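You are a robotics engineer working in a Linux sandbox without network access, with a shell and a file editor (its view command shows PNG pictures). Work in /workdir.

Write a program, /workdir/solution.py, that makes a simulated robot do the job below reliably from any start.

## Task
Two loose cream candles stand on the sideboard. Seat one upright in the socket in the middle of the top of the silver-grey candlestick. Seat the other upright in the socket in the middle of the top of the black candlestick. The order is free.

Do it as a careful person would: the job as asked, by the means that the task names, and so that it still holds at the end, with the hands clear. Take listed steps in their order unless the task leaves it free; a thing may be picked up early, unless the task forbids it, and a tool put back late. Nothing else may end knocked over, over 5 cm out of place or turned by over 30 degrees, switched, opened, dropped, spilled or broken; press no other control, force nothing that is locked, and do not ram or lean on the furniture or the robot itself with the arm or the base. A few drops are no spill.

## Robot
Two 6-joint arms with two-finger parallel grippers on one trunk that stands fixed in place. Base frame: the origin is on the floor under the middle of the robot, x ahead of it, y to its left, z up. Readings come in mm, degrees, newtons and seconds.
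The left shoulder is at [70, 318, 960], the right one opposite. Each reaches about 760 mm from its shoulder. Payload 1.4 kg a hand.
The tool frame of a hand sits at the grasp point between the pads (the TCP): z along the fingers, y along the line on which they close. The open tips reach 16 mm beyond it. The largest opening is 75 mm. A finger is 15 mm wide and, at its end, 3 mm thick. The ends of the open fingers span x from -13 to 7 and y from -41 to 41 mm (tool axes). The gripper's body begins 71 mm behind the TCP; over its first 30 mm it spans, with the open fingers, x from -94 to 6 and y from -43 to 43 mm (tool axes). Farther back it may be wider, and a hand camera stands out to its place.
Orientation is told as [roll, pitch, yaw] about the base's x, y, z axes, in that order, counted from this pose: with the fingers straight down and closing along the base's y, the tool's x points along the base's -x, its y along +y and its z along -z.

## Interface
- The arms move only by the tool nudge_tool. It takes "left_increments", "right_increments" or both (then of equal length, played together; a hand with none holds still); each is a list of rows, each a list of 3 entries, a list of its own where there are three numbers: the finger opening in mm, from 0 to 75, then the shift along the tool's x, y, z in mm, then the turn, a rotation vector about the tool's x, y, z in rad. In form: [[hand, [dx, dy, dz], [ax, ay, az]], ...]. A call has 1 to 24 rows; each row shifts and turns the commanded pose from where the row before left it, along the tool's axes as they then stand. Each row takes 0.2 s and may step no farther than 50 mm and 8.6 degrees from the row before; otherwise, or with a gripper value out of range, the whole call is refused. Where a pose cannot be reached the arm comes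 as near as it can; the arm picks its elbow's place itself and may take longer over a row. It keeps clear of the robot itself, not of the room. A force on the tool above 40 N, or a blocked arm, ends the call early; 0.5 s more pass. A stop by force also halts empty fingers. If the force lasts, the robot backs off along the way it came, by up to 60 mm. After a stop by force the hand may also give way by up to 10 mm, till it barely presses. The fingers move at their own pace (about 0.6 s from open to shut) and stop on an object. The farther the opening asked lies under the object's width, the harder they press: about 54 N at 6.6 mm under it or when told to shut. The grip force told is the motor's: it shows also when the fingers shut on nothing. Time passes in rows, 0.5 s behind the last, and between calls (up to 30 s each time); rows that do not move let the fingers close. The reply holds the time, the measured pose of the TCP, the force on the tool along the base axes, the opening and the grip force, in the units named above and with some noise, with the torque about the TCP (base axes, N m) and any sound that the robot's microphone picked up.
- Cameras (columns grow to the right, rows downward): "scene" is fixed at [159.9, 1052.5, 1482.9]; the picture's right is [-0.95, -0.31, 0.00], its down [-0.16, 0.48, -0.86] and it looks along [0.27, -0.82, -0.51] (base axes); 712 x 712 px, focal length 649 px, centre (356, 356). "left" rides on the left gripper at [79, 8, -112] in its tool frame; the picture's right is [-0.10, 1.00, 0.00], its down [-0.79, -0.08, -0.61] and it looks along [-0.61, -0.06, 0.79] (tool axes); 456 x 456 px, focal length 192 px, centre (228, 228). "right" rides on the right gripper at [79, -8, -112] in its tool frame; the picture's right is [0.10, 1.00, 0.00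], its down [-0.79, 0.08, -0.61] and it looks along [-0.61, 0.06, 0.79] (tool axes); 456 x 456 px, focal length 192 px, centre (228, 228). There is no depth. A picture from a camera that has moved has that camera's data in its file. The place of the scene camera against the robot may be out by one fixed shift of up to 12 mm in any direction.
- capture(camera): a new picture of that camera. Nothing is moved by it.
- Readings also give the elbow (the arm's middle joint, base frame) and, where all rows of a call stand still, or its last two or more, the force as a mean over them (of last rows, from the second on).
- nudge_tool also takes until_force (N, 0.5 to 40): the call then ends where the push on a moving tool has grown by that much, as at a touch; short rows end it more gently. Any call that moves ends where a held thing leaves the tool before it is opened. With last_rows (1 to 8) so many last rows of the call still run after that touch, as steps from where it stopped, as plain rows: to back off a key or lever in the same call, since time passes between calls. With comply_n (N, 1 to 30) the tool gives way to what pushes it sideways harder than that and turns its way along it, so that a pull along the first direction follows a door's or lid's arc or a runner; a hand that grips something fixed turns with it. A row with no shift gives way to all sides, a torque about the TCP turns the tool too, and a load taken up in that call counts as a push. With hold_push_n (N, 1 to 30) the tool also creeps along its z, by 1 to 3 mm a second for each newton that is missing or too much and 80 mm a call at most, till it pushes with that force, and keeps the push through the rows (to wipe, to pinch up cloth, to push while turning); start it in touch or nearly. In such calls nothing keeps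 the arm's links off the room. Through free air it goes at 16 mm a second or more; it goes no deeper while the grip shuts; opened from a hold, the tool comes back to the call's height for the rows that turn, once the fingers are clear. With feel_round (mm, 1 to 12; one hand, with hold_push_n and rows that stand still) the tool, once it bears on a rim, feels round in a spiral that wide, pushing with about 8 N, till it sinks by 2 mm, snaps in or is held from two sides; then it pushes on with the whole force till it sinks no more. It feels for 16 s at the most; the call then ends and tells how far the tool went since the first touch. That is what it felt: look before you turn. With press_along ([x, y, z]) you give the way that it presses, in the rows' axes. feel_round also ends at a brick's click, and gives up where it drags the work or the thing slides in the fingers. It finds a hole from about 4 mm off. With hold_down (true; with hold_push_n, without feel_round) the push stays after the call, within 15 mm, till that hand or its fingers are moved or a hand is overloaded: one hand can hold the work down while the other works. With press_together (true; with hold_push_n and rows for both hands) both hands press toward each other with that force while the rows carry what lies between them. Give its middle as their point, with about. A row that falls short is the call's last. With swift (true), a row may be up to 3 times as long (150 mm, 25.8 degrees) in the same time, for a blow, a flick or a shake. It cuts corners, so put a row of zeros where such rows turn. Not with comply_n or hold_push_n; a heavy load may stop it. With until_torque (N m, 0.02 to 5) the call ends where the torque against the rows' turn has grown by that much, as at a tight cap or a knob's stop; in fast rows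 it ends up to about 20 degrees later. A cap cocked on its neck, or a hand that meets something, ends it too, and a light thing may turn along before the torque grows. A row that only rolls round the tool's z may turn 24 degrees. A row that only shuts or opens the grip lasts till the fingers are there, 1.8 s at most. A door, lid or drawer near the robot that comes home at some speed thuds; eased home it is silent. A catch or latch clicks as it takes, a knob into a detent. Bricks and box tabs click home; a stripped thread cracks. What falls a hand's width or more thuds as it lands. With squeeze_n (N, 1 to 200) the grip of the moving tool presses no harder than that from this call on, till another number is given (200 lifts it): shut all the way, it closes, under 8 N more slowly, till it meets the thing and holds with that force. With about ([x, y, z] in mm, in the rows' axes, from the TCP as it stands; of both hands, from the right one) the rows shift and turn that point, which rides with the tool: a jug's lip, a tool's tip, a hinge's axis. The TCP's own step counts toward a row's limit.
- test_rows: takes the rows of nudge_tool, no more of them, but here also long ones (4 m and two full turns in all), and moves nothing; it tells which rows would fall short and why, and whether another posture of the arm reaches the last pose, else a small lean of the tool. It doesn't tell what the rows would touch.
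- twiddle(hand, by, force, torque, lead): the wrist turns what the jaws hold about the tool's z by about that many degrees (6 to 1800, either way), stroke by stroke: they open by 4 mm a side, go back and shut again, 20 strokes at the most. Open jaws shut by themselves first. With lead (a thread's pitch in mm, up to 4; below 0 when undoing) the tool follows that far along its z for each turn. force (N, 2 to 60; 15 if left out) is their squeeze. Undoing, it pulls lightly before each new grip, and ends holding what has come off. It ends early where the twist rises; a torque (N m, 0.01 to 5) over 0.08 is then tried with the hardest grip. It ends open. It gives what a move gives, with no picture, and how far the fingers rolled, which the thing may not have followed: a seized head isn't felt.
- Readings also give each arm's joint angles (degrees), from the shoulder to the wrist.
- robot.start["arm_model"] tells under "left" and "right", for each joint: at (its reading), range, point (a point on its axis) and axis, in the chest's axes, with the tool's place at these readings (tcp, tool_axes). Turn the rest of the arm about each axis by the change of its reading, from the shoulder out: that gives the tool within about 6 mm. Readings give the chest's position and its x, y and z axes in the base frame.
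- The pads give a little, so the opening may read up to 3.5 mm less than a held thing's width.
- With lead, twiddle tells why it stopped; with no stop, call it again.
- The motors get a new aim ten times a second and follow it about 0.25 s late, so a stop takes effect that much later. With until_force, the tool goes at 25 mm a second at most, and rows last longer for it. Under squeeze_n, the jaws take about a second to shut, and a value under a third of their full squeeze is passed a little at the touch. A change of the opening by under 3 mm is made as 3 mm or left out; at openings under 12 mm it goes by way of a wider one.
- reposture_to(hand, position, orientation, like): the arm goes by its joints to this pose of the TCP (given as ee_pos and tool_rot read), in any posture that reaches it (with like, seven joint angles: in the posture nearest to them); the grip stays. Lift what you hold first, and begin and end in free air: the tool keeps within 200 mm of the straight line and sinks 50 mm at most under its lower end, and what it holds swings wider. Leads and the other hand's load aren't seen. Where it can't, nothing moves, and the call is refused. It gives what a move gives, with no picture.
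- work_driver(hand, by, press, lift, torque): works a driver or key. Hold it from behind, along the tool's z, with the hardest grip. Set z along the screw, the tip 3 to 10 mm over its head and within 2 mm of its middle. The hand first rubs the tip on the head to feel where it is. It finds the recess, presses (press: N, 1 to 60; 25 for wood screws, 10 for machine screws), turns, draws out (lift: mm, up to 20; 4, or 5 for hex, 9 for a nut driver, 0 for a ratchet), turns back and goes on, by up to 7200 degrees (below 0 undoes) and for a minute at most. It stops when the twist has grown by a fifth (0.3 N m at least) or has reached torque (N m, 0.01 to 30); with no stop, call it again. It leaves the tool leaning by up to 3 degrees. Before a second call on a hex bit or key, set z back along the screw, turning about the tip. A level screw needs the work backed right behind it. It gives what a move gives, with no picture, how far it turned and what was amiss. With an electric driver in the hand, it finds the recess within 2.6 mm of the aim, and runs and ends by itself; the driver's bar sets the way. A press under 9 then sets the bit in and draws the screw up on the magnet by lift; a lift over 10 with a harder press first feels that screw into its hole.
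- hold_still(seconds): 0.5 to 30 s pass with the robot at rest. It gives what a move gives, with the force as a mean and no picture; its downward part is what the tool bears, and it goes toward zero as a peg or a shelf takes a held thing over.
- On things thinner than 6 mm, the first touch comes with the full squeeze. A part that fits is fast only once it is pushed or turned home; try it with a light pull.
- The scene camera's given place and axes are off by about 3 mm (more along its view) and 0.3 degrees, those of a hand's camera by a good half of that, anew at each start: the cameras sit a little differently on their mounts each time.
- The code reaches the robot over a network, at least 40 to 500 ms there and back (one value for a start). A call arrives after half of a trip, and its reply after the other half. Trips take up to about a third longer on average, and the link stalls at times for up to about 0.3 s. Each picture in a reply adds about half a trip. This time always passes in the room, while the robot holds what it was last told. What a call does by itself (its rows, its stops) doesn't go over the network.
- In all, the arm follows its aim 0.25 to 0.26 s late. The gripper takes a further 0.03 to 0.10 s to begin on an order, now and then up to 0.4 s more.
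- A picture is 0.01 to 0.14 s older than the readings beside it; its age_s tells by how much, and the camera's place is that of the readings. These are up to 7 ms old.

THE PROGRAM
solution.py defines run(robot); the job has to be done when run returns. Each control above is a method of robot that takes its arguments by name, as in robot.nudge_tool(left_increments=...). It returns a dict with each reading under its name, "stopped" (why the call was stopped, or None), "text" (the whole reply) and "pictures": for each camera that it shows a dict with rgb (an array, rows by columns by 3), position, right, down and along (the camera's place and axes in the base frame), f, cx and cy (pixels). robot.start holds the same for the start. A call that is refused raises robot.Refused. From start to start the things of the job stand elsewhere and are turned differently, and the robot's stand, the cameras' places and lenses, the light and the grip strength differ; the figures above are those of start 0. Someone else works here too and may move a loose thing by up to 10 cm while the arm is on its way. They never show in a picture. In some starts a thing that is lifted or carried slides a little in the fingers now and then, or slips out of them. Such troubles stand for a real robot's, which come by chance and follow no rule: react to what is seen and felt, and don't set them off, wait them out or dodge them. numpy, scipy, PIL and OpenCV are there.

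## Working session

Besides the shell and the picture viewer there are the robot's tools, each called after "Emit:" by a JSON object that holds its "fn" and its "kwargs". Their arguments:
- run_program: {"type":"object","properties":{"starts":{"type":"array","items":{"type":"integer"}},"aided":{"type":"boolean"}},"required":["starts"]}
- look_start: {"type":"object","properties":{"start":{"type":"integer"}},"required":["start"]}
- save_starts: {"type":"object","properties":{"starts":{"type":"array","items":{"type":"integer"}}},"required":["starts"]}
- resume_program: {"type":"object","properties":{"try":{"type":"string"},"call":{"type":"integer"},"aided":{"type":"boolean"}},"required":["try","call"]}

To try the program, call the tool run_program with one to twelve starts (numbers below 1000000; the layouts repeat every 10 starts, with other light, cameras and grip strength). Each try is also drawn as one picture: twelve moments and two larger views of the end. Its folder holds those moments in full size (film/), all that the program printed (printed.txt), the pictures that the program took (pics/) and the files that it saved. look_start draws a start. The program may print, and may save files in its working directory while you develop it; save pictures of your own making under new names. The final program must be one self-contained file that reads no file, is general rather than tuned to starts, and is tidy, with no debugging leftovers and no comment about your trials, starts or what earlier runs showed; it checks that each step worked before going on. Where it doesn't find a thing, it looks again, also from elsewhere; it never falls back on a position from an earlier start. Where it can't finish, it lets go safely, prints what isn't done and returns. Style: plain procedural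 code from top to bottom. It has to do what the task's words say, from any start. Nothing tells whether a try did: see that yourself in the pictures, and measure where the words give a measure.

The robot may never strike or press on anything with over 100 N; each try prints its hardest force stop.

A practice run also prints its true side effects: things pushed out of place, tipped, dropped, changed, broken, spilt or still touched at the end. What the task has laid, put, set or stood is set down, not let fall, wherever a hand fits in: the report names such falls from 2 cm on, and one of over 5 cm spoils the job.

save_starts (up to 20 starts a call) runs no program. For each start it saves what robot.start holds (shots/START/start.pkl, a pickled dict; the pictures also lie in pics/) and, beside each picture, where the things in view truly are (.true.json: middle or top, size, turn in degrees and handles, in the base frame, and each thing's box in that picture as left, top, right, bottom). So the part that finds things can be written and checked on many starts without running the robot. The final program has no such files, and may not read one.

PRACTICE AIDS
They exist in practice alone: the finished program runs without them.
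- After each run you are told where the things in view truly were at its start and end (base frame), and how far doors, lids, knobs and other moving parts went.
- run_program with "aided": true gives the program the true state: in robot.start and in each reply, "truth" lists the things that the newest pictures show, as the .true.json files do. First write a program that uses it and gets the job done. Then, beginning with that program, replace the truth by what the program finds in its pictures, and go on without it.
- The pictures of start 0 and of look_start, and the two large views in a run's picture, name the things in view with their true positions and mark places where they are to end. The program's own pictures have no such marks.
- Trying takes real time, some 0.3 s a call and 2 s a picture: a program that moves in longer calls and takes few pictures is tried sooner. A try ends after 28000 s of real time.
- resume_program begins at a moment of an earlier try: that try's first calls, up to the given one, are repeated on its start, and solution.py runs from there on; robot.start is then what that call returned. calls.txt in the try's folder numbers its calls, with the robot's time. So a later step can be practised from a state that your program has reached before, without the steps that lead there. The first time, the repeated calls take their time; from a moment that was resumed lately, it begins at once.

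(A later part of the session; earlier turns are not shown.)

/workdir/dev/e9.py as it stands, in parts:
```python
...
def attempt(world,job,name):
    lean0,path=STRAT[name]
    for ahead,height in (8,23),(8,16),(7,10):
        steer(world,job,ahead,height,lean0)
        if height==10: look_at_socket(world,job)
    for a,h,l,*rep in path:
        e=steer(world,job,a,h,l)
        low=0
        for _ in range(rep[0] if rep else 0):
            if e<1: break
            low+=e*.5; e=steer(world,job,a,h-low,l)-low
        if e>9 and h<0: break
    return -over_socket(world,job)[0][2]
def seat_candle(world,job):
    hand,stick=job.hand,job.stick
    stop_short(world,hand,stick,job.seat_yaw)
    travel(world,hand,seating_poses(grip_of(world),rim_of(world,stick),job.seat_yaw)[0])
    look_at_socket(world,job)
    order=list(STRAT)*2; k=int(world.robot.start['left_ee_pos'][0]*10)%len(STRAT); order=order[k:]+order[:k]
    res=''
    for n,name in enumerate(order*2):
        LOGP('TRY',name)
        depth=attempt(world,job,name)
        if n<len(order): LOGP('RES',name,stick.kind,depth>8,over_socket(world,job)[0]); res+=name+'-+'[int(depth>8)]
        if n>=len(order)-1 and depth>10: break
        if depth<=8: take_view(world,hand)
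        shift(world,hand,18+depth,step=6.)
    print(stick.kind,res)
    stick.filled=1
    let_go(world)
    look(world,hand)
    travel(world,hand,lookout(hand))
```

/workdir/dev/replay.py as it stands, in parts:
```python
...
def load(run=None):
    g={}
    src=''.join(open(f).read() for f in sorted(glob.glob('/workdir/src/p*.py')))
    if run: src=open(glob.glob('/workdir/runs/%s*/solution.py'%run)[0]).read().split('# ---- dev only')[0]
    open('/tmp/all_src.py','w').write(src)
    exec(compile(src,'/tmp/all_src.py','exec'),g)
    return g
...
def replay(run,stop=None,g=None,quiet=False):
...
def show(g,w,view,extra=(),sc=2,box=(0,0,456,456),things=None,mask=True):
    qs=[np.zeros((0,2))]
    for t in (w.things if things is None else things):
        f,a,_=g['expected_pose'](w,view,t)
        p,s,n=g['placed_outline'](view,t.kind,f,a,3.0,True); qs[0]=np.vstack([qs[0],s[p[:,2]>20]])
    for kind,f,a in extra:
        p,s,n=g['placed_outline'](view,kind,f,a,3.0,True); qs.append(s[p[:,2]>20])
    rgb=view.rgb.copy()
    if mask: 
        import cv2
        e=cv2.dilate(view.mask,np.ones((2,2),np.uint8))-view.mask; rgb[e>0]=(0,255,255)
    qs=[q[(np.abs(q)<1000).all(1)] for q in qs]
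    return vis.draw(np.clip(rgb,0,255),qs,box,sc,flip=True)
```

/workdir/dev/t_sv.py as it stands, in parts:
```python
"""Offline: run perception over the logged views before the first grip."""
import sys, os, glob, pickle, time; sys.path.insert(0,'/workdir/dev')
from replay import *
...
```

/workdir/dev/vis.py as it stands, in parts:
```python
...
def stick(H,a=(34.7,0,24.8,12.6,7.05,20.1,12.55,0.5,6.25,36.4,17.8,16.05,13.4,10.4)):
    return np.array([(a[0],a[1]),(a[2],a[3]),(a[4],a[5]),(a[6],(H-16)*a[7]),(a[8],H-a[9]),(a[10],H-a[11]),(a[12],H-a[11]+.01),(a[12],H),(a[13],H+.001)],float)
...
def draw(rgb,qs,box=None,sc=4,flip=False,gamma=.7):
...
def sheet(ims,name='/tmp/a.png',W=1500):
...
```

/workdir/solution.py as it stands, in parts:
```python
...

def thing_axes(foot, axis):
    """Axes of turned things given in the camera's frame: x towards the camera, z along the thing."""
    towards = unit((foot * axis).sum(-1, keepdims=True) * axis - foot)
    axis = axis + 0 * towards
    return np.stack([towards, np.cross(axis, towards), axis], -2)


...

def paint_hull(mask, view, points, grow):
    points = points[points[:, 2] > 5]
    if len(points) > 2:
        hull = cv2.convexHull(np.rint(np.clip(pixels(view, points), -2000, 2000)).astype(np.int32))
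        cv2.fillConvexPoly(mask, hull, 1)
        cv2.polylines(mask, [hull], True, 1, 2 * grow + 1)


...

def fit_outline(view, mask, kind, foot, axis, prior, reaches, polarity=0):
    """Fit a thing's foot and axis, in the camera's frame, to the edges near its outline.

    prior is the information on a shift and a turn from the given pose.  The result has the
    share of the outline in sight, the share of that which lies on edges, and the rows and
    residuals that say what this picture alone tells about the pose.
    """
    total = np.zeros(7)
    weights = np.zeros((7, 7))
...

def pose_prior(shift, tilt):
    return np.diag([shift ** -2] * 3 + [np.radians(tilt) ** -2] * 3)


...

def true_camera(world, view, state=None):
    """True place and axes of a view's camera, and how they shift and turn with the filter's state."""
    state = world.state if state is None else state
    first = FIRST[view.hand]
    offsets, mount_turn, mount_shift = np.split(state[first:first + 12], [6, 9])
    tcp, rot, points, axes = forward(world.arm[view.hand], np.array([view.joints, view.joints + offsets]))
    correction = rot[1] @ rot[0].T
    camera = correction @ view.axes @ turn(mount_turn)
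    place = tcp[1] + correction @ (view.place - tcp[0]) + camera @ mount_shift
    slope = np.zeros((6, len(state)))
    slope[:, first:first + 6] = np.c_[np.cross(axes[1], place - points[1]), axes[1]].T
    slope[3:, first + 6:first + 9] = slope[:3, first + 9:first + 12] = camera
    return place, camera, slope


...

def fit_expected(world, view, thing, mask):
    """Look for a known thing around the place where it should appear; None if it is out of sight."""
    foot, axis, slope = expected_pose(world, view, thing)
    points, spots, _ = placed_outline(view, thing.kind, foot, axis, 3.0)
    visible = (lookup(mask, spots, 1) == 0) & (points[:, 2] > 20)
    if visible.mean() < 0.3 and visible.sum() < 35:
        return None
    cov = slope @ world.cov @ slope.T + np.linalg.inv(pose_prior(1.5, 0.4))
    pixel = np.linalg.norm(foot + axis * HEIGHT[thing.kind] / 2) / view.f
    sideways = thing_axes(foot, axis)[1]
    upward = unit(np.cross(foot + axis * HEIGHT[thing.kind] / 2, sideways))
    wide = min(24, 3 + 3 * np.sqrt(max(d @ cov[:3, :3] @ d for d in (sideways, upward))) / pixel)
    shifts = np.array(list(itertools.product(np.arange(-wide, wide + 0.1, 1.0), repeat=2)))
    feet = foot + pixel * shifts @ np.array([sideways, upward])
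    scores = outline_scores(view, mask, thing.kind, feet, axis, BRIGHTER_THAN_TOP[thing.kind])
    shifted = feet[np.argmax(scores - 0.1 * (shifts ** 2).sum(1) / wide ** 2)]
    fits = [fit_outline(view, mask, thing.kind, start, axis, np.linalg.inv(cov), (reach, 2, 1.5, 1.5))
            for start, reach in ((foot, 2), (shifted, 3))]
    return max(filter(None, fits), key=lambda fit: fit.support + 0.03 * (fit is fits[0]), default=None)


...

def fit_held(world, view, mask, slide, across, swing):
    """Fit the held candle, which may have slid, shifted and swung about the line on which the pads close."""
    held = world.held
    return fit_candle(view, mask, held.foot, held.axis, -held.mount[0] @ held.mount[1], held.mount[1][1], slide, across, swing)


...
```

View /tmp/a.png

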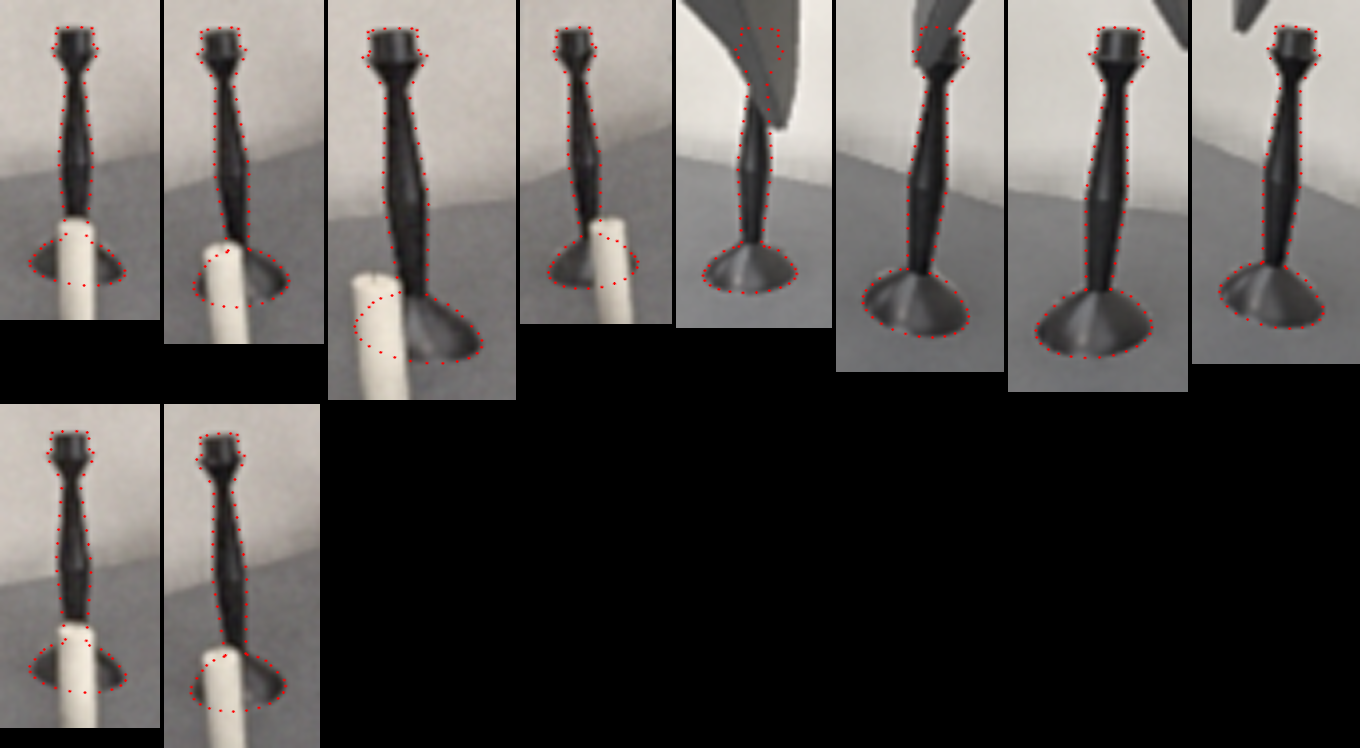

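```bash
cd /workdir; export OMP_NUM_THREADS=1; python3 dev/t_sv.py 014_start71 | cut -c1-150 | tail -42; cat > /tmp/t13.py <<'E'
import sys; sys.path.insert(0,'/workdir/dev')
from replay import *
run='016_start87'
g={}
a,b=open('/workdir/runs/%s/solution.py'%run).read().split('# ---- dev only')
exec(compile(a+open('/workdir/dev/e9.py').read(),'/tmp/x.py','exec'),g)
ims=[]
of=g['fit_held']
def fit_held(w,v,mask,*a):
    r=of(w,v,mask,*a)
    if g['_mock'].i in (224,226,248,289):
        p,s,n=g['placed_outline'](v,'candle',r.foot,r.axis,3.0,True)
        p,s0,n=g['placed_outline'](v,'candle',w.held.foot,w.held.axis,3.0,True)
        ims.append(vis.draw(v.rgb,[s,s0],None,4,flip=True)); print(g['_mock'].i,a,r.support)
    return r
g['fit_held']=fit_held
replay(run,290,g,True)
vis.sheet(ims)
E
python3 /tmp/t13.py
```

```text
5 left candle 1 True sl 0.0 sur 0.8 sup 0.85 sight 1.00 [-2.8 11.1] [ 9.9 12.6] [ 0.   0.1 -0.2  2.2  1.6 -2.1]
5 left silver 1 True sl 0.0 sur 19.1 sup 0.73 sight 0.80 [-7.8  5.7] [8.1 8.5] [ 0.2  0.1 -0.4  2.3  1.1 -3. ]
7 left black 2 True sl 0.0 sur 4.7 sup 0.96 sight 0.88 [-18.1  -6. ] [10.2 10.5] [ 0.2  0.7 -0.2  2.1 -0.5 -4.5]
7 left candle 2 True sl 0.0 sur 2.8 sup 0.96 sight 1.00 [-11.8  -3.4] [5.9 6.8] [ 0.3  0.7 -0.2  2.1 -0.3 -4.5]
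7 left silver 2 True sl 0.0 sur 7.4 sup 0.68 sight 0.90 [-9.8 -1.2] [3.7 6.4] [ 0.2  0.6 -0.   1.8 -0.5 -4.4]
9 left black 3 True sl 0.0 sur 3.4 sup 0.95 sight 1.00 [-10.9  -1.2] [8.6 8.9] [ 0.2  0.4 -0.1  2.   0.4 -3.7]
9 left candle 3 True sl 0.0 sur 8.8 sup 1.00 sight 1.00 [-9.1 -1.1] [5.4 6. ] [ 0.3  0.3 -0.3  2.3  0.4 -3.7]
9 left candle 2 True sl 0.0 sur 2.7 sup 1.00 sight 0.47 [-7.9 -0.4] [4.4 7.6] [ 0.2  0.3 -0.3  2.4  0.5 -3.7]
9 left silver 2 False sl 0.0 sur 60.0 sup 0.78 sight 0.79 [-9.1  1.2] [3.6 5.8] [ 0.2  0.3 -0.3  2.4  0.5 -3.7]
9 left silver 3 True sl 5.0 sur 8.0 sup 0.78 sight 0.79 [-13.1   2.5] [4.6 6.3] [ 0.2  0.3 -0.1  2.2  0.6 -3.6]
11 left black 4 True sl 0.0 sur 3.3 sup 0.97 sight 0.84 [-9.9 -0.9] [8.4 8.7] [ 0.4  0.3 -0.2  2.4  0.3 -3.5]
11 left candle 4 True sl 0.0 sur 4.4 sup 1.00 sight 1.00 [-8.9 -0.7] [5.4 5.9] [ 0.4  0.3 -0.2  2.5  0.3 -3.5]
11 left candle 3 True sl 0.0 sur 1.1 sup 1.00 sight 1.00 [-8.1 -0.4] [4.4 7.5] [ 0.4  0.3 -0.2  2.5  0.3 -3.5]
11 left silver 4 True sl 0.0 sur 9.1 sup 0.77 sight 1.00 [-9.1  1.1] [3.6 5.7] [ 0.5  0.1 -0.2  2.5  0.5 -3.2]
14 right black 5 True sl 0.0 sur 10.1 sup 0.94 sight 0.91 [-1.6  8.2] [4.7 5.2] [-0.6  0.2  0.8  1.   0.4  3.3]
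14 right candle 5 True sl 0.0 sur 5.4 sup 0.95 sight 1.00 [-5.5  3.6] [3.  3.4] [-0.4  0.3  0.5  1.4  0.9  3.7]
14 right candle 4 True sl 0.0 sur 2.9 sup 0.76 sight 1.00 [-5.8  4.9] [2.6 4. ] [-0.3  0.2  0.5  1.5  1.2  4. ]
14 right silver 5 True sl 0.0 sur 2.6 sup 0.79 sight 0.95 [-6.8  4.8] [2.4 3. ] [-0.1  0.1  0.6  1.3  1.3  4.2]
16 right black 6 True sl 0.0 sur 5.5 sup 0.99 sight 1.00 [-4.1  2.9] [2.9 3.5] [-0.3 -0.3  0.5  1.9  1.6  4.2]
16 right candle 6 True sl 0.0 sur 3.2 sup 0.94 sight 1.00 [-6.5  1.9] [2.1 2.5] [-0.3 -0.4  0.5  2.1  1.6  4.2]
16 right candle 5 True sl 0.0 sur 1.5 sup 0.79 sight 0.89 [-6.8  3.2] [2.1 3. ] [-0.3 -0.5  0.4  2.1  1.6  4.2]
16 right silver 6 True sl 0.0 sur 5.0 sup 0.80 sight 1.00 [-8.2  2.3] [2.  2.5] [-0.3 -0.6  0.4  2.3  1.6  4.3]
18 right black 7 True sl 0.0 sur 8.8 sup 0.98 sight 1.00 [-9.4 -0.7] [2.2 3.2] [ 0.5 -0.7  0.3  2.4  2.6  5.1]
18 right candle 7 True sl 0.0 sur 7.9 sup 0.96 sight 1.00 [-9.5  0.1] [1.8 2.3] [ 0.5 -0.7  0.2  2.6  2.5  5. ]
18 right candle 6 True sl 0.0 sur 1.5 sup 0.94 sight 0.83 [-9.1  0.6] [1.9 2.8] [ 0.5 -0.7  0.2  2.6  2.5  5. ]
20 right black 8 True sl 0.0 sur 8.6 sup 0.99 sight 1.00 [-9.3 -0.6] [2.1 3.1] [ 0.6 -0.7  0.3  2.6  2.8  5.2]
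20 right candle 8 True sl 0.0 sur 2.7 sup 0.90 sight 1.00 [-9.5  0.3] [1.7 2.3] [ 0.7 -0.7  0.3  2.6  2.8  5.2]
20 right candle 7 True sl 0.0 sur 1.5 sup 0.85 sight 1.00 [-9.2  0.7] [1.8 2.7] [ 0.7 -0.7  0.3  2.6  2.8  5.2]
20 right silver 7 True sl 0.0 sur 1.6 sup 0.79 sight 1.00 [-9.4  0.8] [1.9 2.2] [ 0.7 -0.7  0.3  2.6  2.9  5.2]
23 right black 9 True sl 0.0 sur 4.2 sup 0.95 sight 0.31 [-8.6  0.1] [1.9 2.9] [ 1.  -0.6  0.5  2.5  2.9  5.3]
23 right candle 9 True sl 0.0 sur 5.5 sup 0.96 sight 1.00 [-9.2  0.9] [1.6 2.1] [ 0.9 -0.6  0.4  2.6  2.8  5.1]
23 right candle 7 False sl 0.0 sur 214.4 sup 0.95 sight 0.77 [-8.8  1.4] [1.8 2.5] [ 0.9 -0.6  0.4  2.6  2.8  5.1]
23 right candle 8 True sl 5.0 sur 21.7 sup 0.95 sight 0.77 [-3.6  7.9] [4.3 4.6] [ 0.8 -0.6  0.6  2.7  2.9  5.1]
23 right silver 8 True sl 0.0 sur 7.7 sup 0.85 sight 0.88 [-8.9  1.6] [1.8 2.1] [ 1.  -0.3  0.2  2.4  3.2  4.9]
25 right candle 10 True sl 0.0 sur 6.4 sup 0.95 sight 1.00 [-8.6  1.5] [1.6 2.1] [ 1.3 -0.2  0.2  2.5  3.5  5.3]
25 right candle 8 False sl 0.0 sur 54.5 sup 0.94 sight 0.63 [-0.5 11.4] [3.1 3.4] [ 1.3 -0.2  0.2  2.5  3.5  5.3]
25 right candle 9 True sl 5.0 sur 10.0 sup 0.94 sight 0.63 [ 4.8 15.7] [4.9 5. ] [ 1.4 -0.2  0.3  2.5  3.5  5.2]
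25 right silver 9 True sl 0.0 sur 13.7 sup 0.77 sight 0.65 [-9.2  1.7] [1.8 2.1] [ 1.4  0.1 -0.3  2.9  3.5  5.5]
27 right candle 11 True sl 0.0 sur 12.2 sup 0.98 sight 1.00 [-8.5  1.7] [1.6 2.1] [ 1.2  0.2 -0.1  2.5  3.2  5.2]
27 right candle 10 True sl 0.0 sur 15.5 sup 1.00 sight 0.50 [ 9.6 16.9] [2.3 3. ] [ 1.2  0.2 -0.5  3.2  3.2  5.2]
27 right silver 10 True sl 0.0 sur 11.4 sup 0.85 sight 0.51 [-9.4  1.4] [1.8 2.1] [ 1.2  0.2 -0.6  3.5  3.2  5.4]
('014_start71', {'err': np.float64(9.653320455588572), 'ex': np.float64(9.61172506316268), 'z': np.float64(5.52575779477798), 'n': 4, 'lack': [], 'sla
Setback: the candle is not where it was
silver B+P+M+F+B+P+M+F+
224 (0.1, 2.0, 0.5) 0.5535714285714286
226 (2.0, 0.15, 1.0) 0.4642857142857143
Setback: the candle is not seen between the fingers
248 (6.0, 0.1, 0.2) 0.39285714285714285
248 (6.0, 0.3, 6.0) 0.4017857142857143
289 (6.0, 0.1, 0.2) 0.5
289 (6.0, 0.3, 6.0) 0.891566265060241
```

View /tmp/a.png

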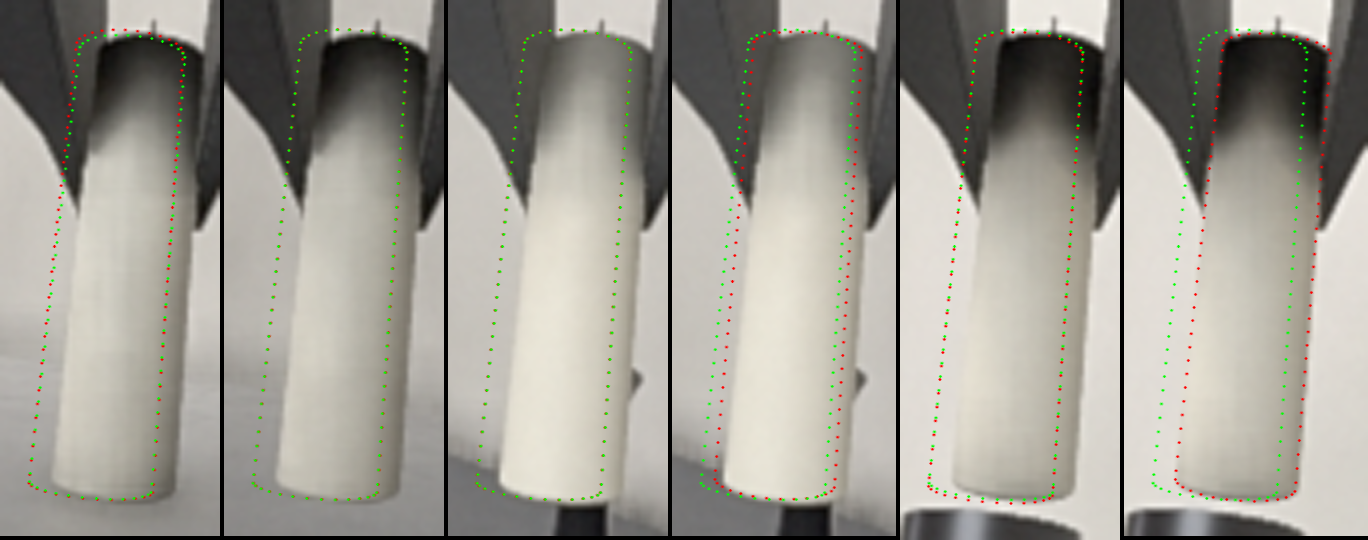

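```bash
cd /workdir; export OMP_NUM_THREADS=1; python3 - <<'E'
import pickle,glob,numpy as np
for f in sorted(glob.glob('runs/01[3456]*/log.pkl')):
    if f.split('/')[1][-1] not in '578': continue
    log=pickle.load(open(f,'rb'))
    e=np.array([min(r['left_joint angles'][3],r['right_joint angles'][3]) for n,k,r in log if n=='nudge_tool'])
    print(f.split('/')[1],np.sort(e)[[0,1,2,5,10]])
E
grep -h "JOB" runs/016_start{78,88,98}/trace.txt; for s in 78 88 98; do echo == $s; awk '/TRY/{buf=""} {buf=buf "\n" $0} /RES .* False/{print buf}' runs/016_start$s/trace.txt | grep -v held | cut -c1-70 | head -60; done
```

```text
013_start65 [59.3 60.6 60.6 68.  72.5]
013_start67 [52.9 54.7 54.9 69.  79.4]
013_start68 [81.3 81.3 81.7 82.4 85.5]
014_start65 [56.5 56.7 56.7 68.8 72.8]
014_start67 [47.4 49.3 49.3 55.6 61.4]
014_start68 [51.3 51.9 52.1 57.7 62.4]
014_start77 [49.7 51.6 52.1 53.7 62.9]
014_start78 [55.  56.2 56.3 62.  65.2]
016_start78 [48.4 48.9 49.2 51.5 54.4]
016_start85 [46.2 47.7 47.9 49.  56.1]
016_start87 [20.4 20.4 20.9 24.7 34.4]
016_start88 [45.8 46.3 46.7 49.2 55.6]
016_start98 [47.8 48.  53.  54.  57.6]
21 JOB left silver [356.2  42.8 879.4] [57.7 -0.  23.3] -40.96 -8.69 5.74
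184 JOB right black [ 448.7 -221.9  878.8] [32.2 -0.  27. ] 11.35 22.57 0.72
21 JOB left silver [355.2  44.6 879. ] [57.7 -0.  23.3] -40.82 -8.54 5.62
205 JOB right black [ 447.2 -220.   878.8] [32.2 -0.  27. ] 11.71 22.93 0.72
21 JOB left silver [354.   45.8 879.4] [57.7 -0.  23.3] -40.86 -8.35 5.6
176 JOB right black [ 448.2 -219.7  878.6] [32.2 -0.  27. ] 11.7 22.93 0.72
== 78

35 TRY B
36     [ 8 23 15] [-0.8  0.2 -5.7 -0.6]
37     [ 8 16 15] [-0.1  0.3  0.4 -0. ]
38     [ 7 10 15] [ 0.1 -0.   0.2 -0.1]
39 look True [7.5 1.6 9.5] [14.8  0.1]
40     [ 6  6 15] [ 0.2  0.8 -2.2 -0.1]
41     [ 5  3 15] [ 0.2 -0.2 -0.3 -0.1]
42     [ 4.   0.5 15. ] [0.7 0.6 1.6 0.2]
43     [ 2.  -0.5 15. ] [1.7 0.7 2.6 0.4]
44     [ 0.  -1.5 15. ] [2.3 1.2 3.9 0.8]
45     [-2.  -2.5 14. ] [ 2.6 -0.5  5.9  1.3]
46     [-2 -3 12] [1.9 0.7 7.7 1.1]
47     [-1.5 -3.5 10. ] [1.2 0.5 4.8 0.7]
48     [-1.  -4.7  7.5] [2.3 0.8 5.4 0.8]
49     [-0.5 -6.5  5. ] [2.5 1.2 6.2 1.1]
50     [ 0.  -9.   2.5] [3.3 1.2 8.4 1.2]
51     [  0 -12   0] [ 4.7  0.5 10.9  1.8]
51 RES B silver False [ 4.7  0.5 -1.1]

53 TRY P
54     [ 8 23 15] [ 1.   0.1 -1.7 -0. ]
55     [ 8 16 15] [ 0.2  0.5  0.5 -0. ]
56     [ 7 10 15] [-0.1  0.3  0.2 -0. ]
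57 look True [ 6.7  0.7 10. ] [14.8 -0.1]
58     [ 6  6 15] [-0.2  0.5 -0.3 -0.1]
59     [ 5  3 15] [ 0.5  0.3  0.9 -0.1]
60     [ 4  1 15] [0.1 0.6 0.5 0. ]
61     [ 1.5  0.  15. ] [1.  0.4 0.2 0.1]
62     [-1.5 -1.  15. ] [1.9 0.3 2.7 0.6]
63     [-4 -2 15] [3.1 0.3 4.4 0.9]
64     [-4.  -4.  13.5] [1.8 0.3 5.5 1. ]
65     [-3.5 -5.5 11.5] [2.4 0.9 7.  1.3]
66     [-3 -7  9] [2.8 0.7 8.2 1.6]
67     [-2 -9  6] [3.2 0.7 9.3 1.6]
67 RES P silver False [1.2 0.7 0.3]
== 88

56 TRY B
57     [ 8 23 15] [-0.7  0.5 -3.3 -0.7]
58     [ 8 16 15] [-0.1  0.3  1.8 -0. ]
59     [ 7 10 15] [ 0.1  0.4 -1.3 -0. ]
60 look True [6.9 0.5 7.6] [14.8 -0.1]
61     [ 6  6 15] [-0.   0.4  0.1 -0.3]
62     [ 5  3 15] [0.5 0.3 0.3 0.1]
63     [ 4.   0.5 15. ] [0.5 0.7 2.2 0.4]
64     [ 2.  -0.5 15. ] [0.9 0.8 3.8 0.6]
65     [ 0.  -1.5 15. ] [2.1 0.9 5.3 1. ]
66     [-2.  -2.5 14. ] [3.6 0.8 5.6 1.6]
67     [-2 -3 12] [-0.4  1.   5.8  1.1]
68     [-1.5 -3.5 10. ] [-0.2  0.4  4.8  0.8]
69     [-1.  -4.7  7.5] [0.6 1.1 5.5 1. ]
70     [-0.5 -6.5  5. ] [2.  0.7 7.  1.2]
71     [ 0.  -9.   2.5] [3.  0.4 9.2 1.6]
71 RES B silver False [3.  0.4 0.2]

166 TRY M
167     [ 8 23 21] [0.4 0.4 1.8 0.2]
168     [ 8 16 21] [ 0.   0.5 -1.2 -0.3]
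169     [ 7 10 21] [-0.1  1.   2.1 -0.1]
170 look True [ 7.3 -0.1 12.5] [21.  -0.1]
171     [ 7  7 24] [ 0.4 -0.5  0.1 -0.1]
172     [ 6.   5.  22.3] [-1.4  0.  -1.8 -0.1]
173     [ 5.   3.  20.8] [-0.4 -0.  -0.3 -0. ]
174     [ 4.   1.5 19.4] [ 0.1 -0.3 -0.7  0.2]
175     [ 2.   0.7 18.1] [ 0.4  0.  -0.1  0.3]
176     [-0.5  0.  16.8] [ 1.5 -0.2  1.9  0.8]
177     [-3.  -1.  15.5] [ 2.4 -0.6  3.1  1. ]
178     [-4.  -3.5 13.7] [ 1.9 -0.1  5.8  1. ]
179     [-3.5 -5.5 11.5] [ 2.4 -0.3  7.2  1.5]
180     [-3 -7  9] [2.5 0.8 8.2 1.5]
181     [-2 -9  6] [ 3.1 -0.9  9.5  1.7]
181 RES M silver False [ 1.1 -0.9  0.5]
== 98

35 TRY P
36     [ 8 23 15] [-0.2  0.3 -3.7 -0.4]
37     [ 8 16 15] [0.2 0.2 0.2 0.1]
38     [ 7 10 15] [-0.2  0.3 -0.9 -0.1]
39 look True [6.9 0.5 8.6] [14.8 -0.1]
40     [ 6  6 15] [ 0.3  1.1 -0.4 -0.1]
41     [ 5  3 15] [-0.3  0.1 -0.1 -0.2]
42     [ 4  1 15] [ 0.6  0.7  0.  -0.1]
43     [ 1.5  0.  15. ] [ 1.3 -0.4  0.3  0. ]
44     [-1.5 -1.  15. ] [ 1.6 -0.1  2.5  0.5]
45     [-4 -2 15] [1.9 0.  4.1 0.8]
46     [-4.  -4.  13.5] [ 1.  -0.1  5.6  0.9]
47     [-3.5 -5.5 11.5] [0.8 0.3 6.9 1.1]
48     [-3 -7  9] [ 0.6 -0.3  8.   1.1]
49     [-2 -9  6] [ 1.2 -0.6  9.6  1.5]
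49 RES P silver False [-0.8 -0.6  0.6]

51 TRY M
52     [ 8 23 21] [-0.2 -0.1 -2.8 -0.5]
53     [ 8 16 21] [0.8 0.3 4.2 0.3]
54     [ 7 10 21] [-1.   0.8 -0.3 -0. ]
55 look True [ 6.2  0.8 10.6] [21.   0.1]
56     [ 7  7 24] [-1.   0.5 -1.3 -0.3]
57     [ 6.   5.  22.3] [-0.7  0.2 -0.4 -0. ]
58     [ 5.   3.  20.8] [0.3 0.1 2.  0.5]
59     [ 4.   1.5 19.4] [0.1 0.  1.8 0.1]
60     [ 2.   0.7 18.1] [ 0.4 -0.1  2.1  0.2]
61     [-0.5  0.  16.8] [1.9 0.2 3.5 0.7]
62     [-3.  -1.  15.5] [2.6 0.1 4.6 0.9]
63     [-4.  -3.5 13.7] [1.7 0.1 6.2 1. ]
64     [-3.5 -5.5 11.5] [2.4 1.  8.4 1.3]
65     [-3 -7  9] [3.3 0.  9.2 1.5]
65 RES M silver False [0.3 0.  2.2]

67 TRY F
68     [ 8 23 20] [0.9 0.1 0.8 0. ]
69     [ 8 16 20] [ 1.6 -0.1  4.   0.4]
70     [ 7 10 20] [-0.6 -0.  -0.8 -0.2]
71 look True [6.2 1.4 8.4] [19.7  0.2]
72     [ 6  6 20] [-0.7  0.5 -2.1 -0.2]
73     [ 5  3 20] [0.1 0.6 0.8 0. ]
74     [ 4.   1.3 20. ] [-0.5  0.2  0.2 -0.1]
75     [ 1.5  0.6 20. ] [0.2 0.1 1.3 0.2]
76     [-1.5 -0.3 20. ] [1.4 0.3 2.9 0.5]
77     [-4.  -1.3 20. ] [0.8 1.  4.7 0.8]
78     [-4 -3 17] [0.1 0.  4.9 0.8]
79     [-4 -4 14] [1.  0.9 6.  0.9]
80     [-3.5 -5.5 11.5] [ 2.  -0.2  7.1  1.3]
81     [-3 -7  9] [2.7 0.1 8.2 1.5]
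82     [-2 -9  6] [ 3.2  0.4 10.   1.4]
82 RES F silver False [1.2 0.4 1. ]

120 TRY M
121     [ 8 23 21] [ 1.1 -0.1  2.   0.3]
122     [ 8 16 21] [-0.1  1.5 -3.1 -0.6]
123     [ 7 10 21] [-0.   0.2  0.2  0. ]
124 look True [6.7 0.1 9.5] [21.   0.3]
125     [ 7  7 24] [ 0.2 -0.2 -1.  -0.3]
126     [ 6.   5.  22.3] [-0.5  0.1 -2.1 -0.1]
```

```bash
cd /workdir; export OMP_NUM_THREADS=1; cat > /tmp/t14.py <<'E'
import sys; sys.path.insert(0,'/workdir/dev')
from replay import *
import copy
ims=[]
for run,calls in ('016_start78',(39,52,57,68)),('016_start88',(60,72)),('016_start98',(39,50,71,83)):
    g={}
    a,b=open('/workdir/runs/%s/solution.py'%run).read().split('# ---- dev only')
    exec(compile(a+open('/workdir/dev/e9.py').read(),'/tmp/x.py','exec'),g)
    ot=g['take_view']
    def take_view(w,h,g=g,ot=ot,calls=calls):
        v=ot(w,h)
        if g['_mock'].i in calls:
            st=[t for t in w.things if t.kind=='silver'][0]
            f,a,_=g['expected_pose'](w,v,st)
            p,s,n=g['placed_outline'](v,'silver',f,a,3.0,True)
            p,s0,n=g['placed_outline'](v,'candle',w.held.foot,w.held.axis,3.0,True)
            c=g['pixels'](v,w.held.foot)
            ims.append(vis.draw(v.rgb,[s,s0],np.r_[c-[29,45],c+[29,45]],5,flip=True,gamma=1))
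        return v
    g['take_view']=take_view
    replay(run,max(calls)+1,g,True)
vis.sheet(ims)
E
python3 /tmp/t14.py
```

```text
(no output)
```

View /tmp/a.png

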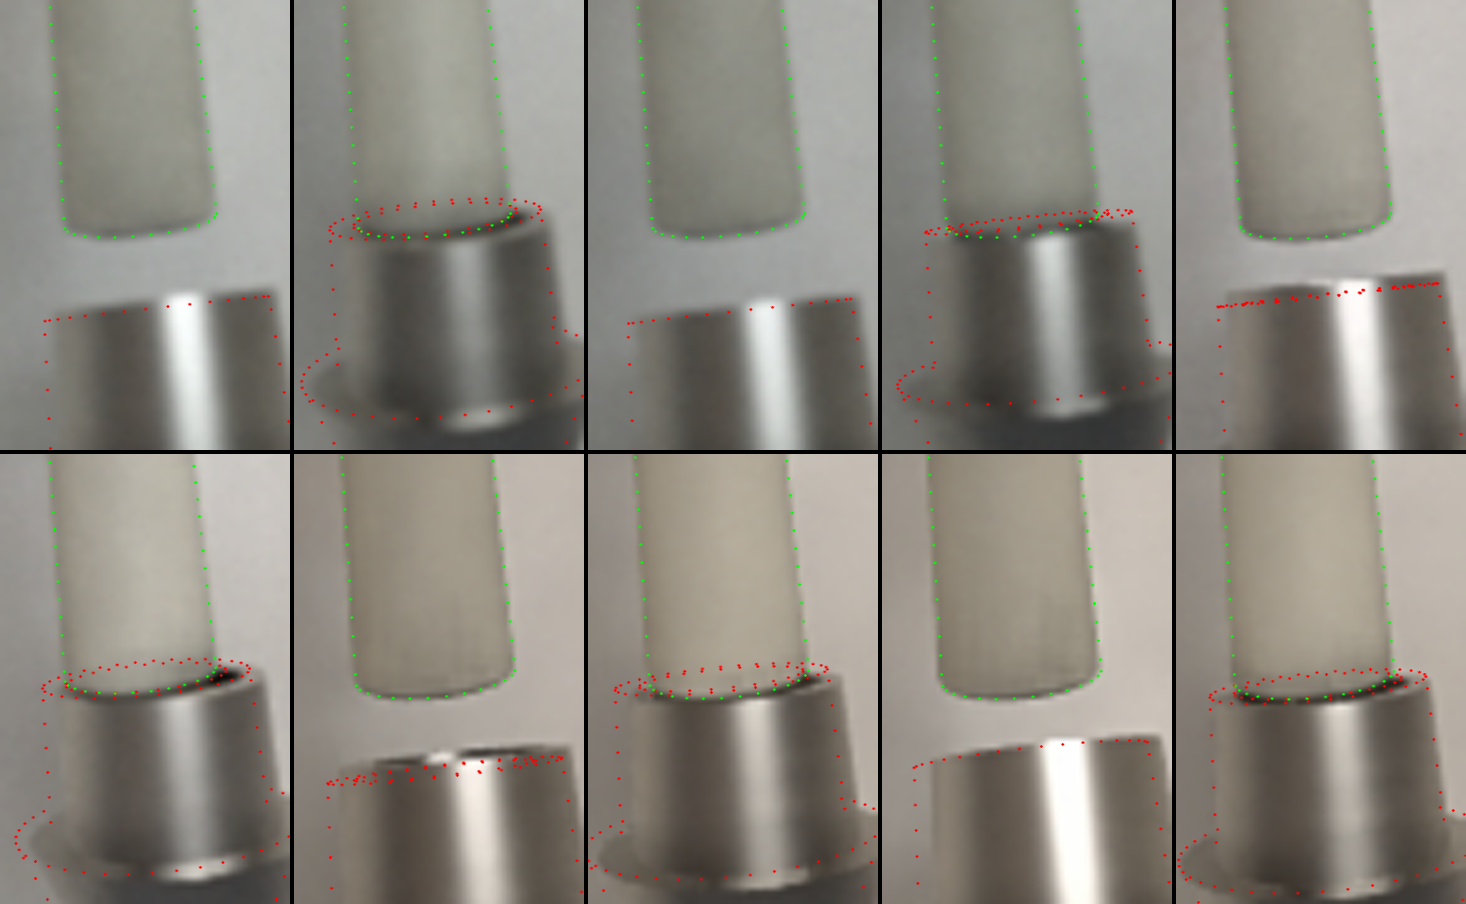

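```bash
cd /workdir; export OMP_NUM_THREADS=1; cat > /tmp/t15.py <<'E'
import sys; sys.path.insert(0,'/workdir/dev')
from replay import *
import copy,cv2
ims=[]
for run in sys.argv[1:]:
    g={}
    a,b=open('/workdir/runs/%s/solution.py'%run).read().split('# ---- dev only')
    exec(compile(a+open('/workdir/dev/e9.py').read(),'/tmp/x.py','exec'),g)
    def cup(w,v,st,yaw):
        f,a,_=g['expected_pose'](w,v,st); H=g['HEIGHT'][st.kind]
        m=v.mask.copy(); keep=np.zeros_like(m)
        ax=g['thing_axes'](f,a); c=np.array([g['heading'](x) for x in range(0,360,20)])*26
        g['paint_hull'](keep,v,np.vstack([f+(c+[0,0,h])@ax for h in (H-34,H+8)]),2)
        m[keep==0]=1
        fit=g['fit_outline'](v,m,st.kind,f,a,g['pose_prior'](3,0.1),(4,3,2,1.5,1.5))
        full=g['fit_expected'](w,v,st,v.mask)
        _,cam,_=g['true_camera'](w,v); loc=g['turn'](np.radians(yaw)*g['UP'])
        return ['%s %.2f'%((cam@(x.foot+H*x.axis-f-H*a))@loc,x.support) for x in (fit,full) if x]
    ol=g['look_at_socket']; box={}
    def look_at_socket(w,job,*a):
        box['job']=job
        r=ol(w,job,*a)
        if job.stick.kind=='silver': print(g['_mock'].i,'after look',g['over_socket'](w,job)[0],*cup(w,w.view,job.stick,job.seat_yaw))
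        return r
    g['look_at_socket']=look_at_socket
    os_=g['shift']
    def shift(w,h,up,back=0.,step=10.):
        if step==6. and up<26: print(g['_mock'].i,'   FAILED',g['over_socket'](w,box['job'])[0],*cup(w,w.view,box['job'].stick,box['job'].seat_yaw))
        os_(w,h,up,back,step)
    g['shift']=shift
    print(run); replay(run,185,g,True)
E
python3 /tmp/t15.py 016_start78 016_start88 016_start98
```

```text
016_start78
35 after look [-1.5 -1.  25.7] [-0.4 -0.2  0.2] 0.77 [-0.2 -0.3  0.1] 0.78
39 after look [7.5 1.6 9.5] [-0.1 -0.1  0. ] 0.87 [-0.1 -0.   0. ] 0.87
52    FAILED [ 4.7  0.5 -1.1] [-0.2 -1.3 -1.2] 0.89 [-0.4 -1.2 -1.1] 0.90
57 after look [ 6.7  0.7 10. ] [ 0.1 -0.4  0. ] 0.86 [-0.1 -0.4  0.1] 0.83
68    FAILED [1.2 0.7 0.3] [ 0.4 -0.5 -1.5] 0.81 [ 0.1 -0.4 -1.4] 0.79
73 after look [ 7.4  1.  10. ] [ 0.   0.1 -0.2] 0.88 [-0.   0.1 -0.2] 0.87
92 after look [ 6.6 -0.   8.3] [ 0.1 -0.   0. ] 0.85 [ 0.3 -0.1  0. ] 0.88
111 after look [ 7.3 -0.8  9.5] [-0.5 -0.1  0.1] 0.87 [-0.5 -0.1  0.2] 0.89
129 after look [ 5.7 -0.6  7.6] [-0.6  0.1 -0. ] 0.82 [-0.6  0.1  0. ] 0.84
147 after look [ 5.9 -0.4  8.3] [-0.7  0.3  0.1] 0.88 [-0.6  0.3  0.1] 0.85
166 after look [ 7.5 -0.9  6.6] [ 0.1  0.2 -0.1] 0.90 [ 0.1  0.2 -0.1] 0.89
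silver B-P-M+F+B+P+M+F+
016_start88
35 after look [-6.9 -3.1 27.2] [ 0.1 -0.8 -0.3] 0.87 [ 0.2 -0.8 -0.3] 0.87
39 after look [ 6.6  0.8 10.5] [-0.1 -0.4 -0.1] 0.86 [-0.  -0.5 -0.1] 0.84
60 after look [6.9 0.5 7.6] [-0.4 -0.7  0.3] 0.93 [-0.4 -0.8  0.3] 0.93
72    FAILED [3.  0.4 0.2] [-0.1 -1.9 -0.9] 0.95 [-0.4 -1.9 -0.8] 0.96
77 after look [ 8.2  1.5 10.9] [-0.7 -0.9  0.5] 0.92 [-0.8 -0.9  0.5] 0.92
96 after look [ 6.7  0.7 10.2] [ 0.1  0.  -0.1] 0.89 [ 0.1  0.  -0.1] 0.88
115 after look [6.  1.2 7.8] [0.1 0.5 0.1] 0.84 [0.3 0.5 0.1] 0.86
134 after look [ 6.7 -0.3 10.1] [-1.3 -0.3  0.5] 0.86 [-1.1 -0.3  0.4] 0.85
152 after look [6.  0.4 5.9] [-0.8 -0.4  0.4] 0.92 [-0.8 -0.5  0.4] 0.91
170 after look [ 7.3 -0.1 12.5] [-0.5  0.   0.1] 0.89 [-0.6  0.   0.1] 0.87
182    FAILED [ 1.1 -0.9  0.5] [-0.6 -2.  -1.4] 0.93 [-0.3 -2.  -1.5] 0.90
016_start98
35 after look [-8.3 -1.  25.8] [ 0.1 -1.  -0.4] 0.90 [ 0.2 -1.1 -0.5] 0.89
39 after look [6.9 0.5 8.6] [-0.4 -0.7  0.3] 0.83 [-0.4 -0.7  0.2] 0.84
50    FAILED [-0.8 -0.6  0.6] [ 0.  -1.8 -1.2] 0.89 [-0.1 -1.8 -1.2] 0.91
55 after look [ 6.2  0.8 10.6] [ 0.2 -0.5 -0.4] 0.92 [ 0.2 -0.6 -0.4] 0.94
66    FAILED [0.3 0.  2.2] [ 0.2 -1.1 -0.5] 0.85 [ 0.5 -1.2 -0.6] 0.85
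71 after look [6.2 1.4 8.4] [ 0.  -0.7 -0.1] 0.88 [ 0.  -0.7 -0.1] 0.87
83    FAILED [1.2 0.4 1. ] [-0.4 -0.4 -0.6] 0.91 [-0.3 -0.5 -0.7] 0.92
88 after look [ 9.6  0.4 11.5] [ 1.3 -0.3  1. ] 0.85 [ 1.4 -0.4  1. ] 0.87
106 after look [5.2 0.5 5.9] [ 0.1 -0.1  0.1] 0.88 [ 0.1 -0.1  0. ] 0.88
124 after look [6.7 0.1 9.5] [ 0.2  0.2 -0.1] 0.81 [ 0.2  0.2 -0.1] 0.81
137    FAILED [ 1.8 -0.4 -0.6] [-0.  -0.3 -1. ] 0.91 [ 0.2 -0.3 -1.1] 0.92
142 after look [ 5.3 -0.3  9.9] [-0.  -0.1 -0.4] 0.95 [-0.1 -0.1 -0.3] 0.94
154    FAILED [0.7 0.2 1.1] [-0.5  0.  -0.5] 0.92 [-0.1  0.  -0.6] 0.92
159 after look [ 6.7 -0.3  9.5] [-0.5 -0.2  0.3] 0.87 [-0.5 -0.2  0.3] 0.86
silver P-M-F-B+P+M-F-B+
```

```bash
cd /workdir; python3 - <<'E'
import re,glob,numpy as np
np.set_printoptions(suppress=True,precision=2,linewidth=200)
for f in sorted(glob.glob('runs/01[56]*/trace.txt')):
    tries=[];cur=None
    for l in open(f):
        if ' TRY ' in l: cur=dict(y=[],look=None)
        elif cur is None: continue
        elif re.match(r'\d+     \[',l):
            a=[np.array(x.split(),float) for x in re.findall(r'\[([^\]]*)\]',l)]; cur['y'].append(a[1][1])
        elif ' look ' in l: cur['look']=float(re.findall(r'\[([^\]]*)\]',l)[0].split()[1])
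        elif ' RES ' in l: cur['kind']=l.split()[3]; cur['ok']=l.split()[4]=='True'; tries.append(cur); cur=None
    for k in ('silver','black'):
        T=[t for t in tries if t['kind']==k]
        if not T: continue
        Y=np.array([t['y'][:7] for t in T]); d=np.array([t['look'] for t in T])-Y[:,2]
        print(f.split('/')[1],k,sum(t['ok'] for t in T),len(T),'mean',Y.mean(0),'sd',Y.std(0).mean().round(2),'look jump',d.mean().round(2),d.std().round(2))
E
```

```text
016_start78 silver 6 8 mean [ 0.03  0.21 -0.2   0.36  0.08  0.01 -0.04] sd 0.44 look jump 0.27 0.69
016_start78 black 8 8 mean [-0.21  0.01  0.04  0.11 -0.01 -0.14  0.06] sd 0.39 look jump 0.2 0.22
016_start82 silver 8 8 mean [-0.24 -0.05 -0.26 -0.18 -0.45 -0.34 -0.39] sd 0.43 look jump -0.22 0.38
016_start82 black 8 8 mean [-0.19  0.1   0.05  0.07  0.04 -0.11  0.3 ] sd 0.45 look jump 0.06 0.43
016_start85 silver 8 8 mean [-0.23  0.14  0.15  0.24  0.24 -0.19 -0.05] sd 0.72 look jump 0.0 0.54
016_start85 black 8 8 mean [-0.35  0.49  0.14  0.19  0.11 -0.04  0.26] sd 0.49 look jump -0.03 0.38
016_start87 silver 8 8 mean [0.   0.33 0.06 0.02 0.22 0.2  0.33] sd 0.41 look jump 0.1 0.32
016_start87 black 11 14 mean [-0.35  0.21 -0.07  0.06  0.26  0.16  0.32] sd 0.5 look jump -0.05 0.97
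016_start88 silver 6 8 mean [0.04 0.26 0.5  0.1  0.45 0.16 0.12] sd 0.49 look jump 0.09 0.7
016_start88 black 8 8 mean [-0.32  0.51 -0.09  0.2   0.23  0.11  0.17] sd 0.48 look jump 0.11 0.33
016_start98 silver 3 8 mean [-0.14  0.38  0.26  0.29  0.23  0.21 -0.06] sd 0.34 look jump 0.12 0.58
016_start98 black 8 8 mean [-0.09  0.02  0.05 -0.14  0.11  0.02 -0.15] sd 0.6 look jump 0.21 0.58
```

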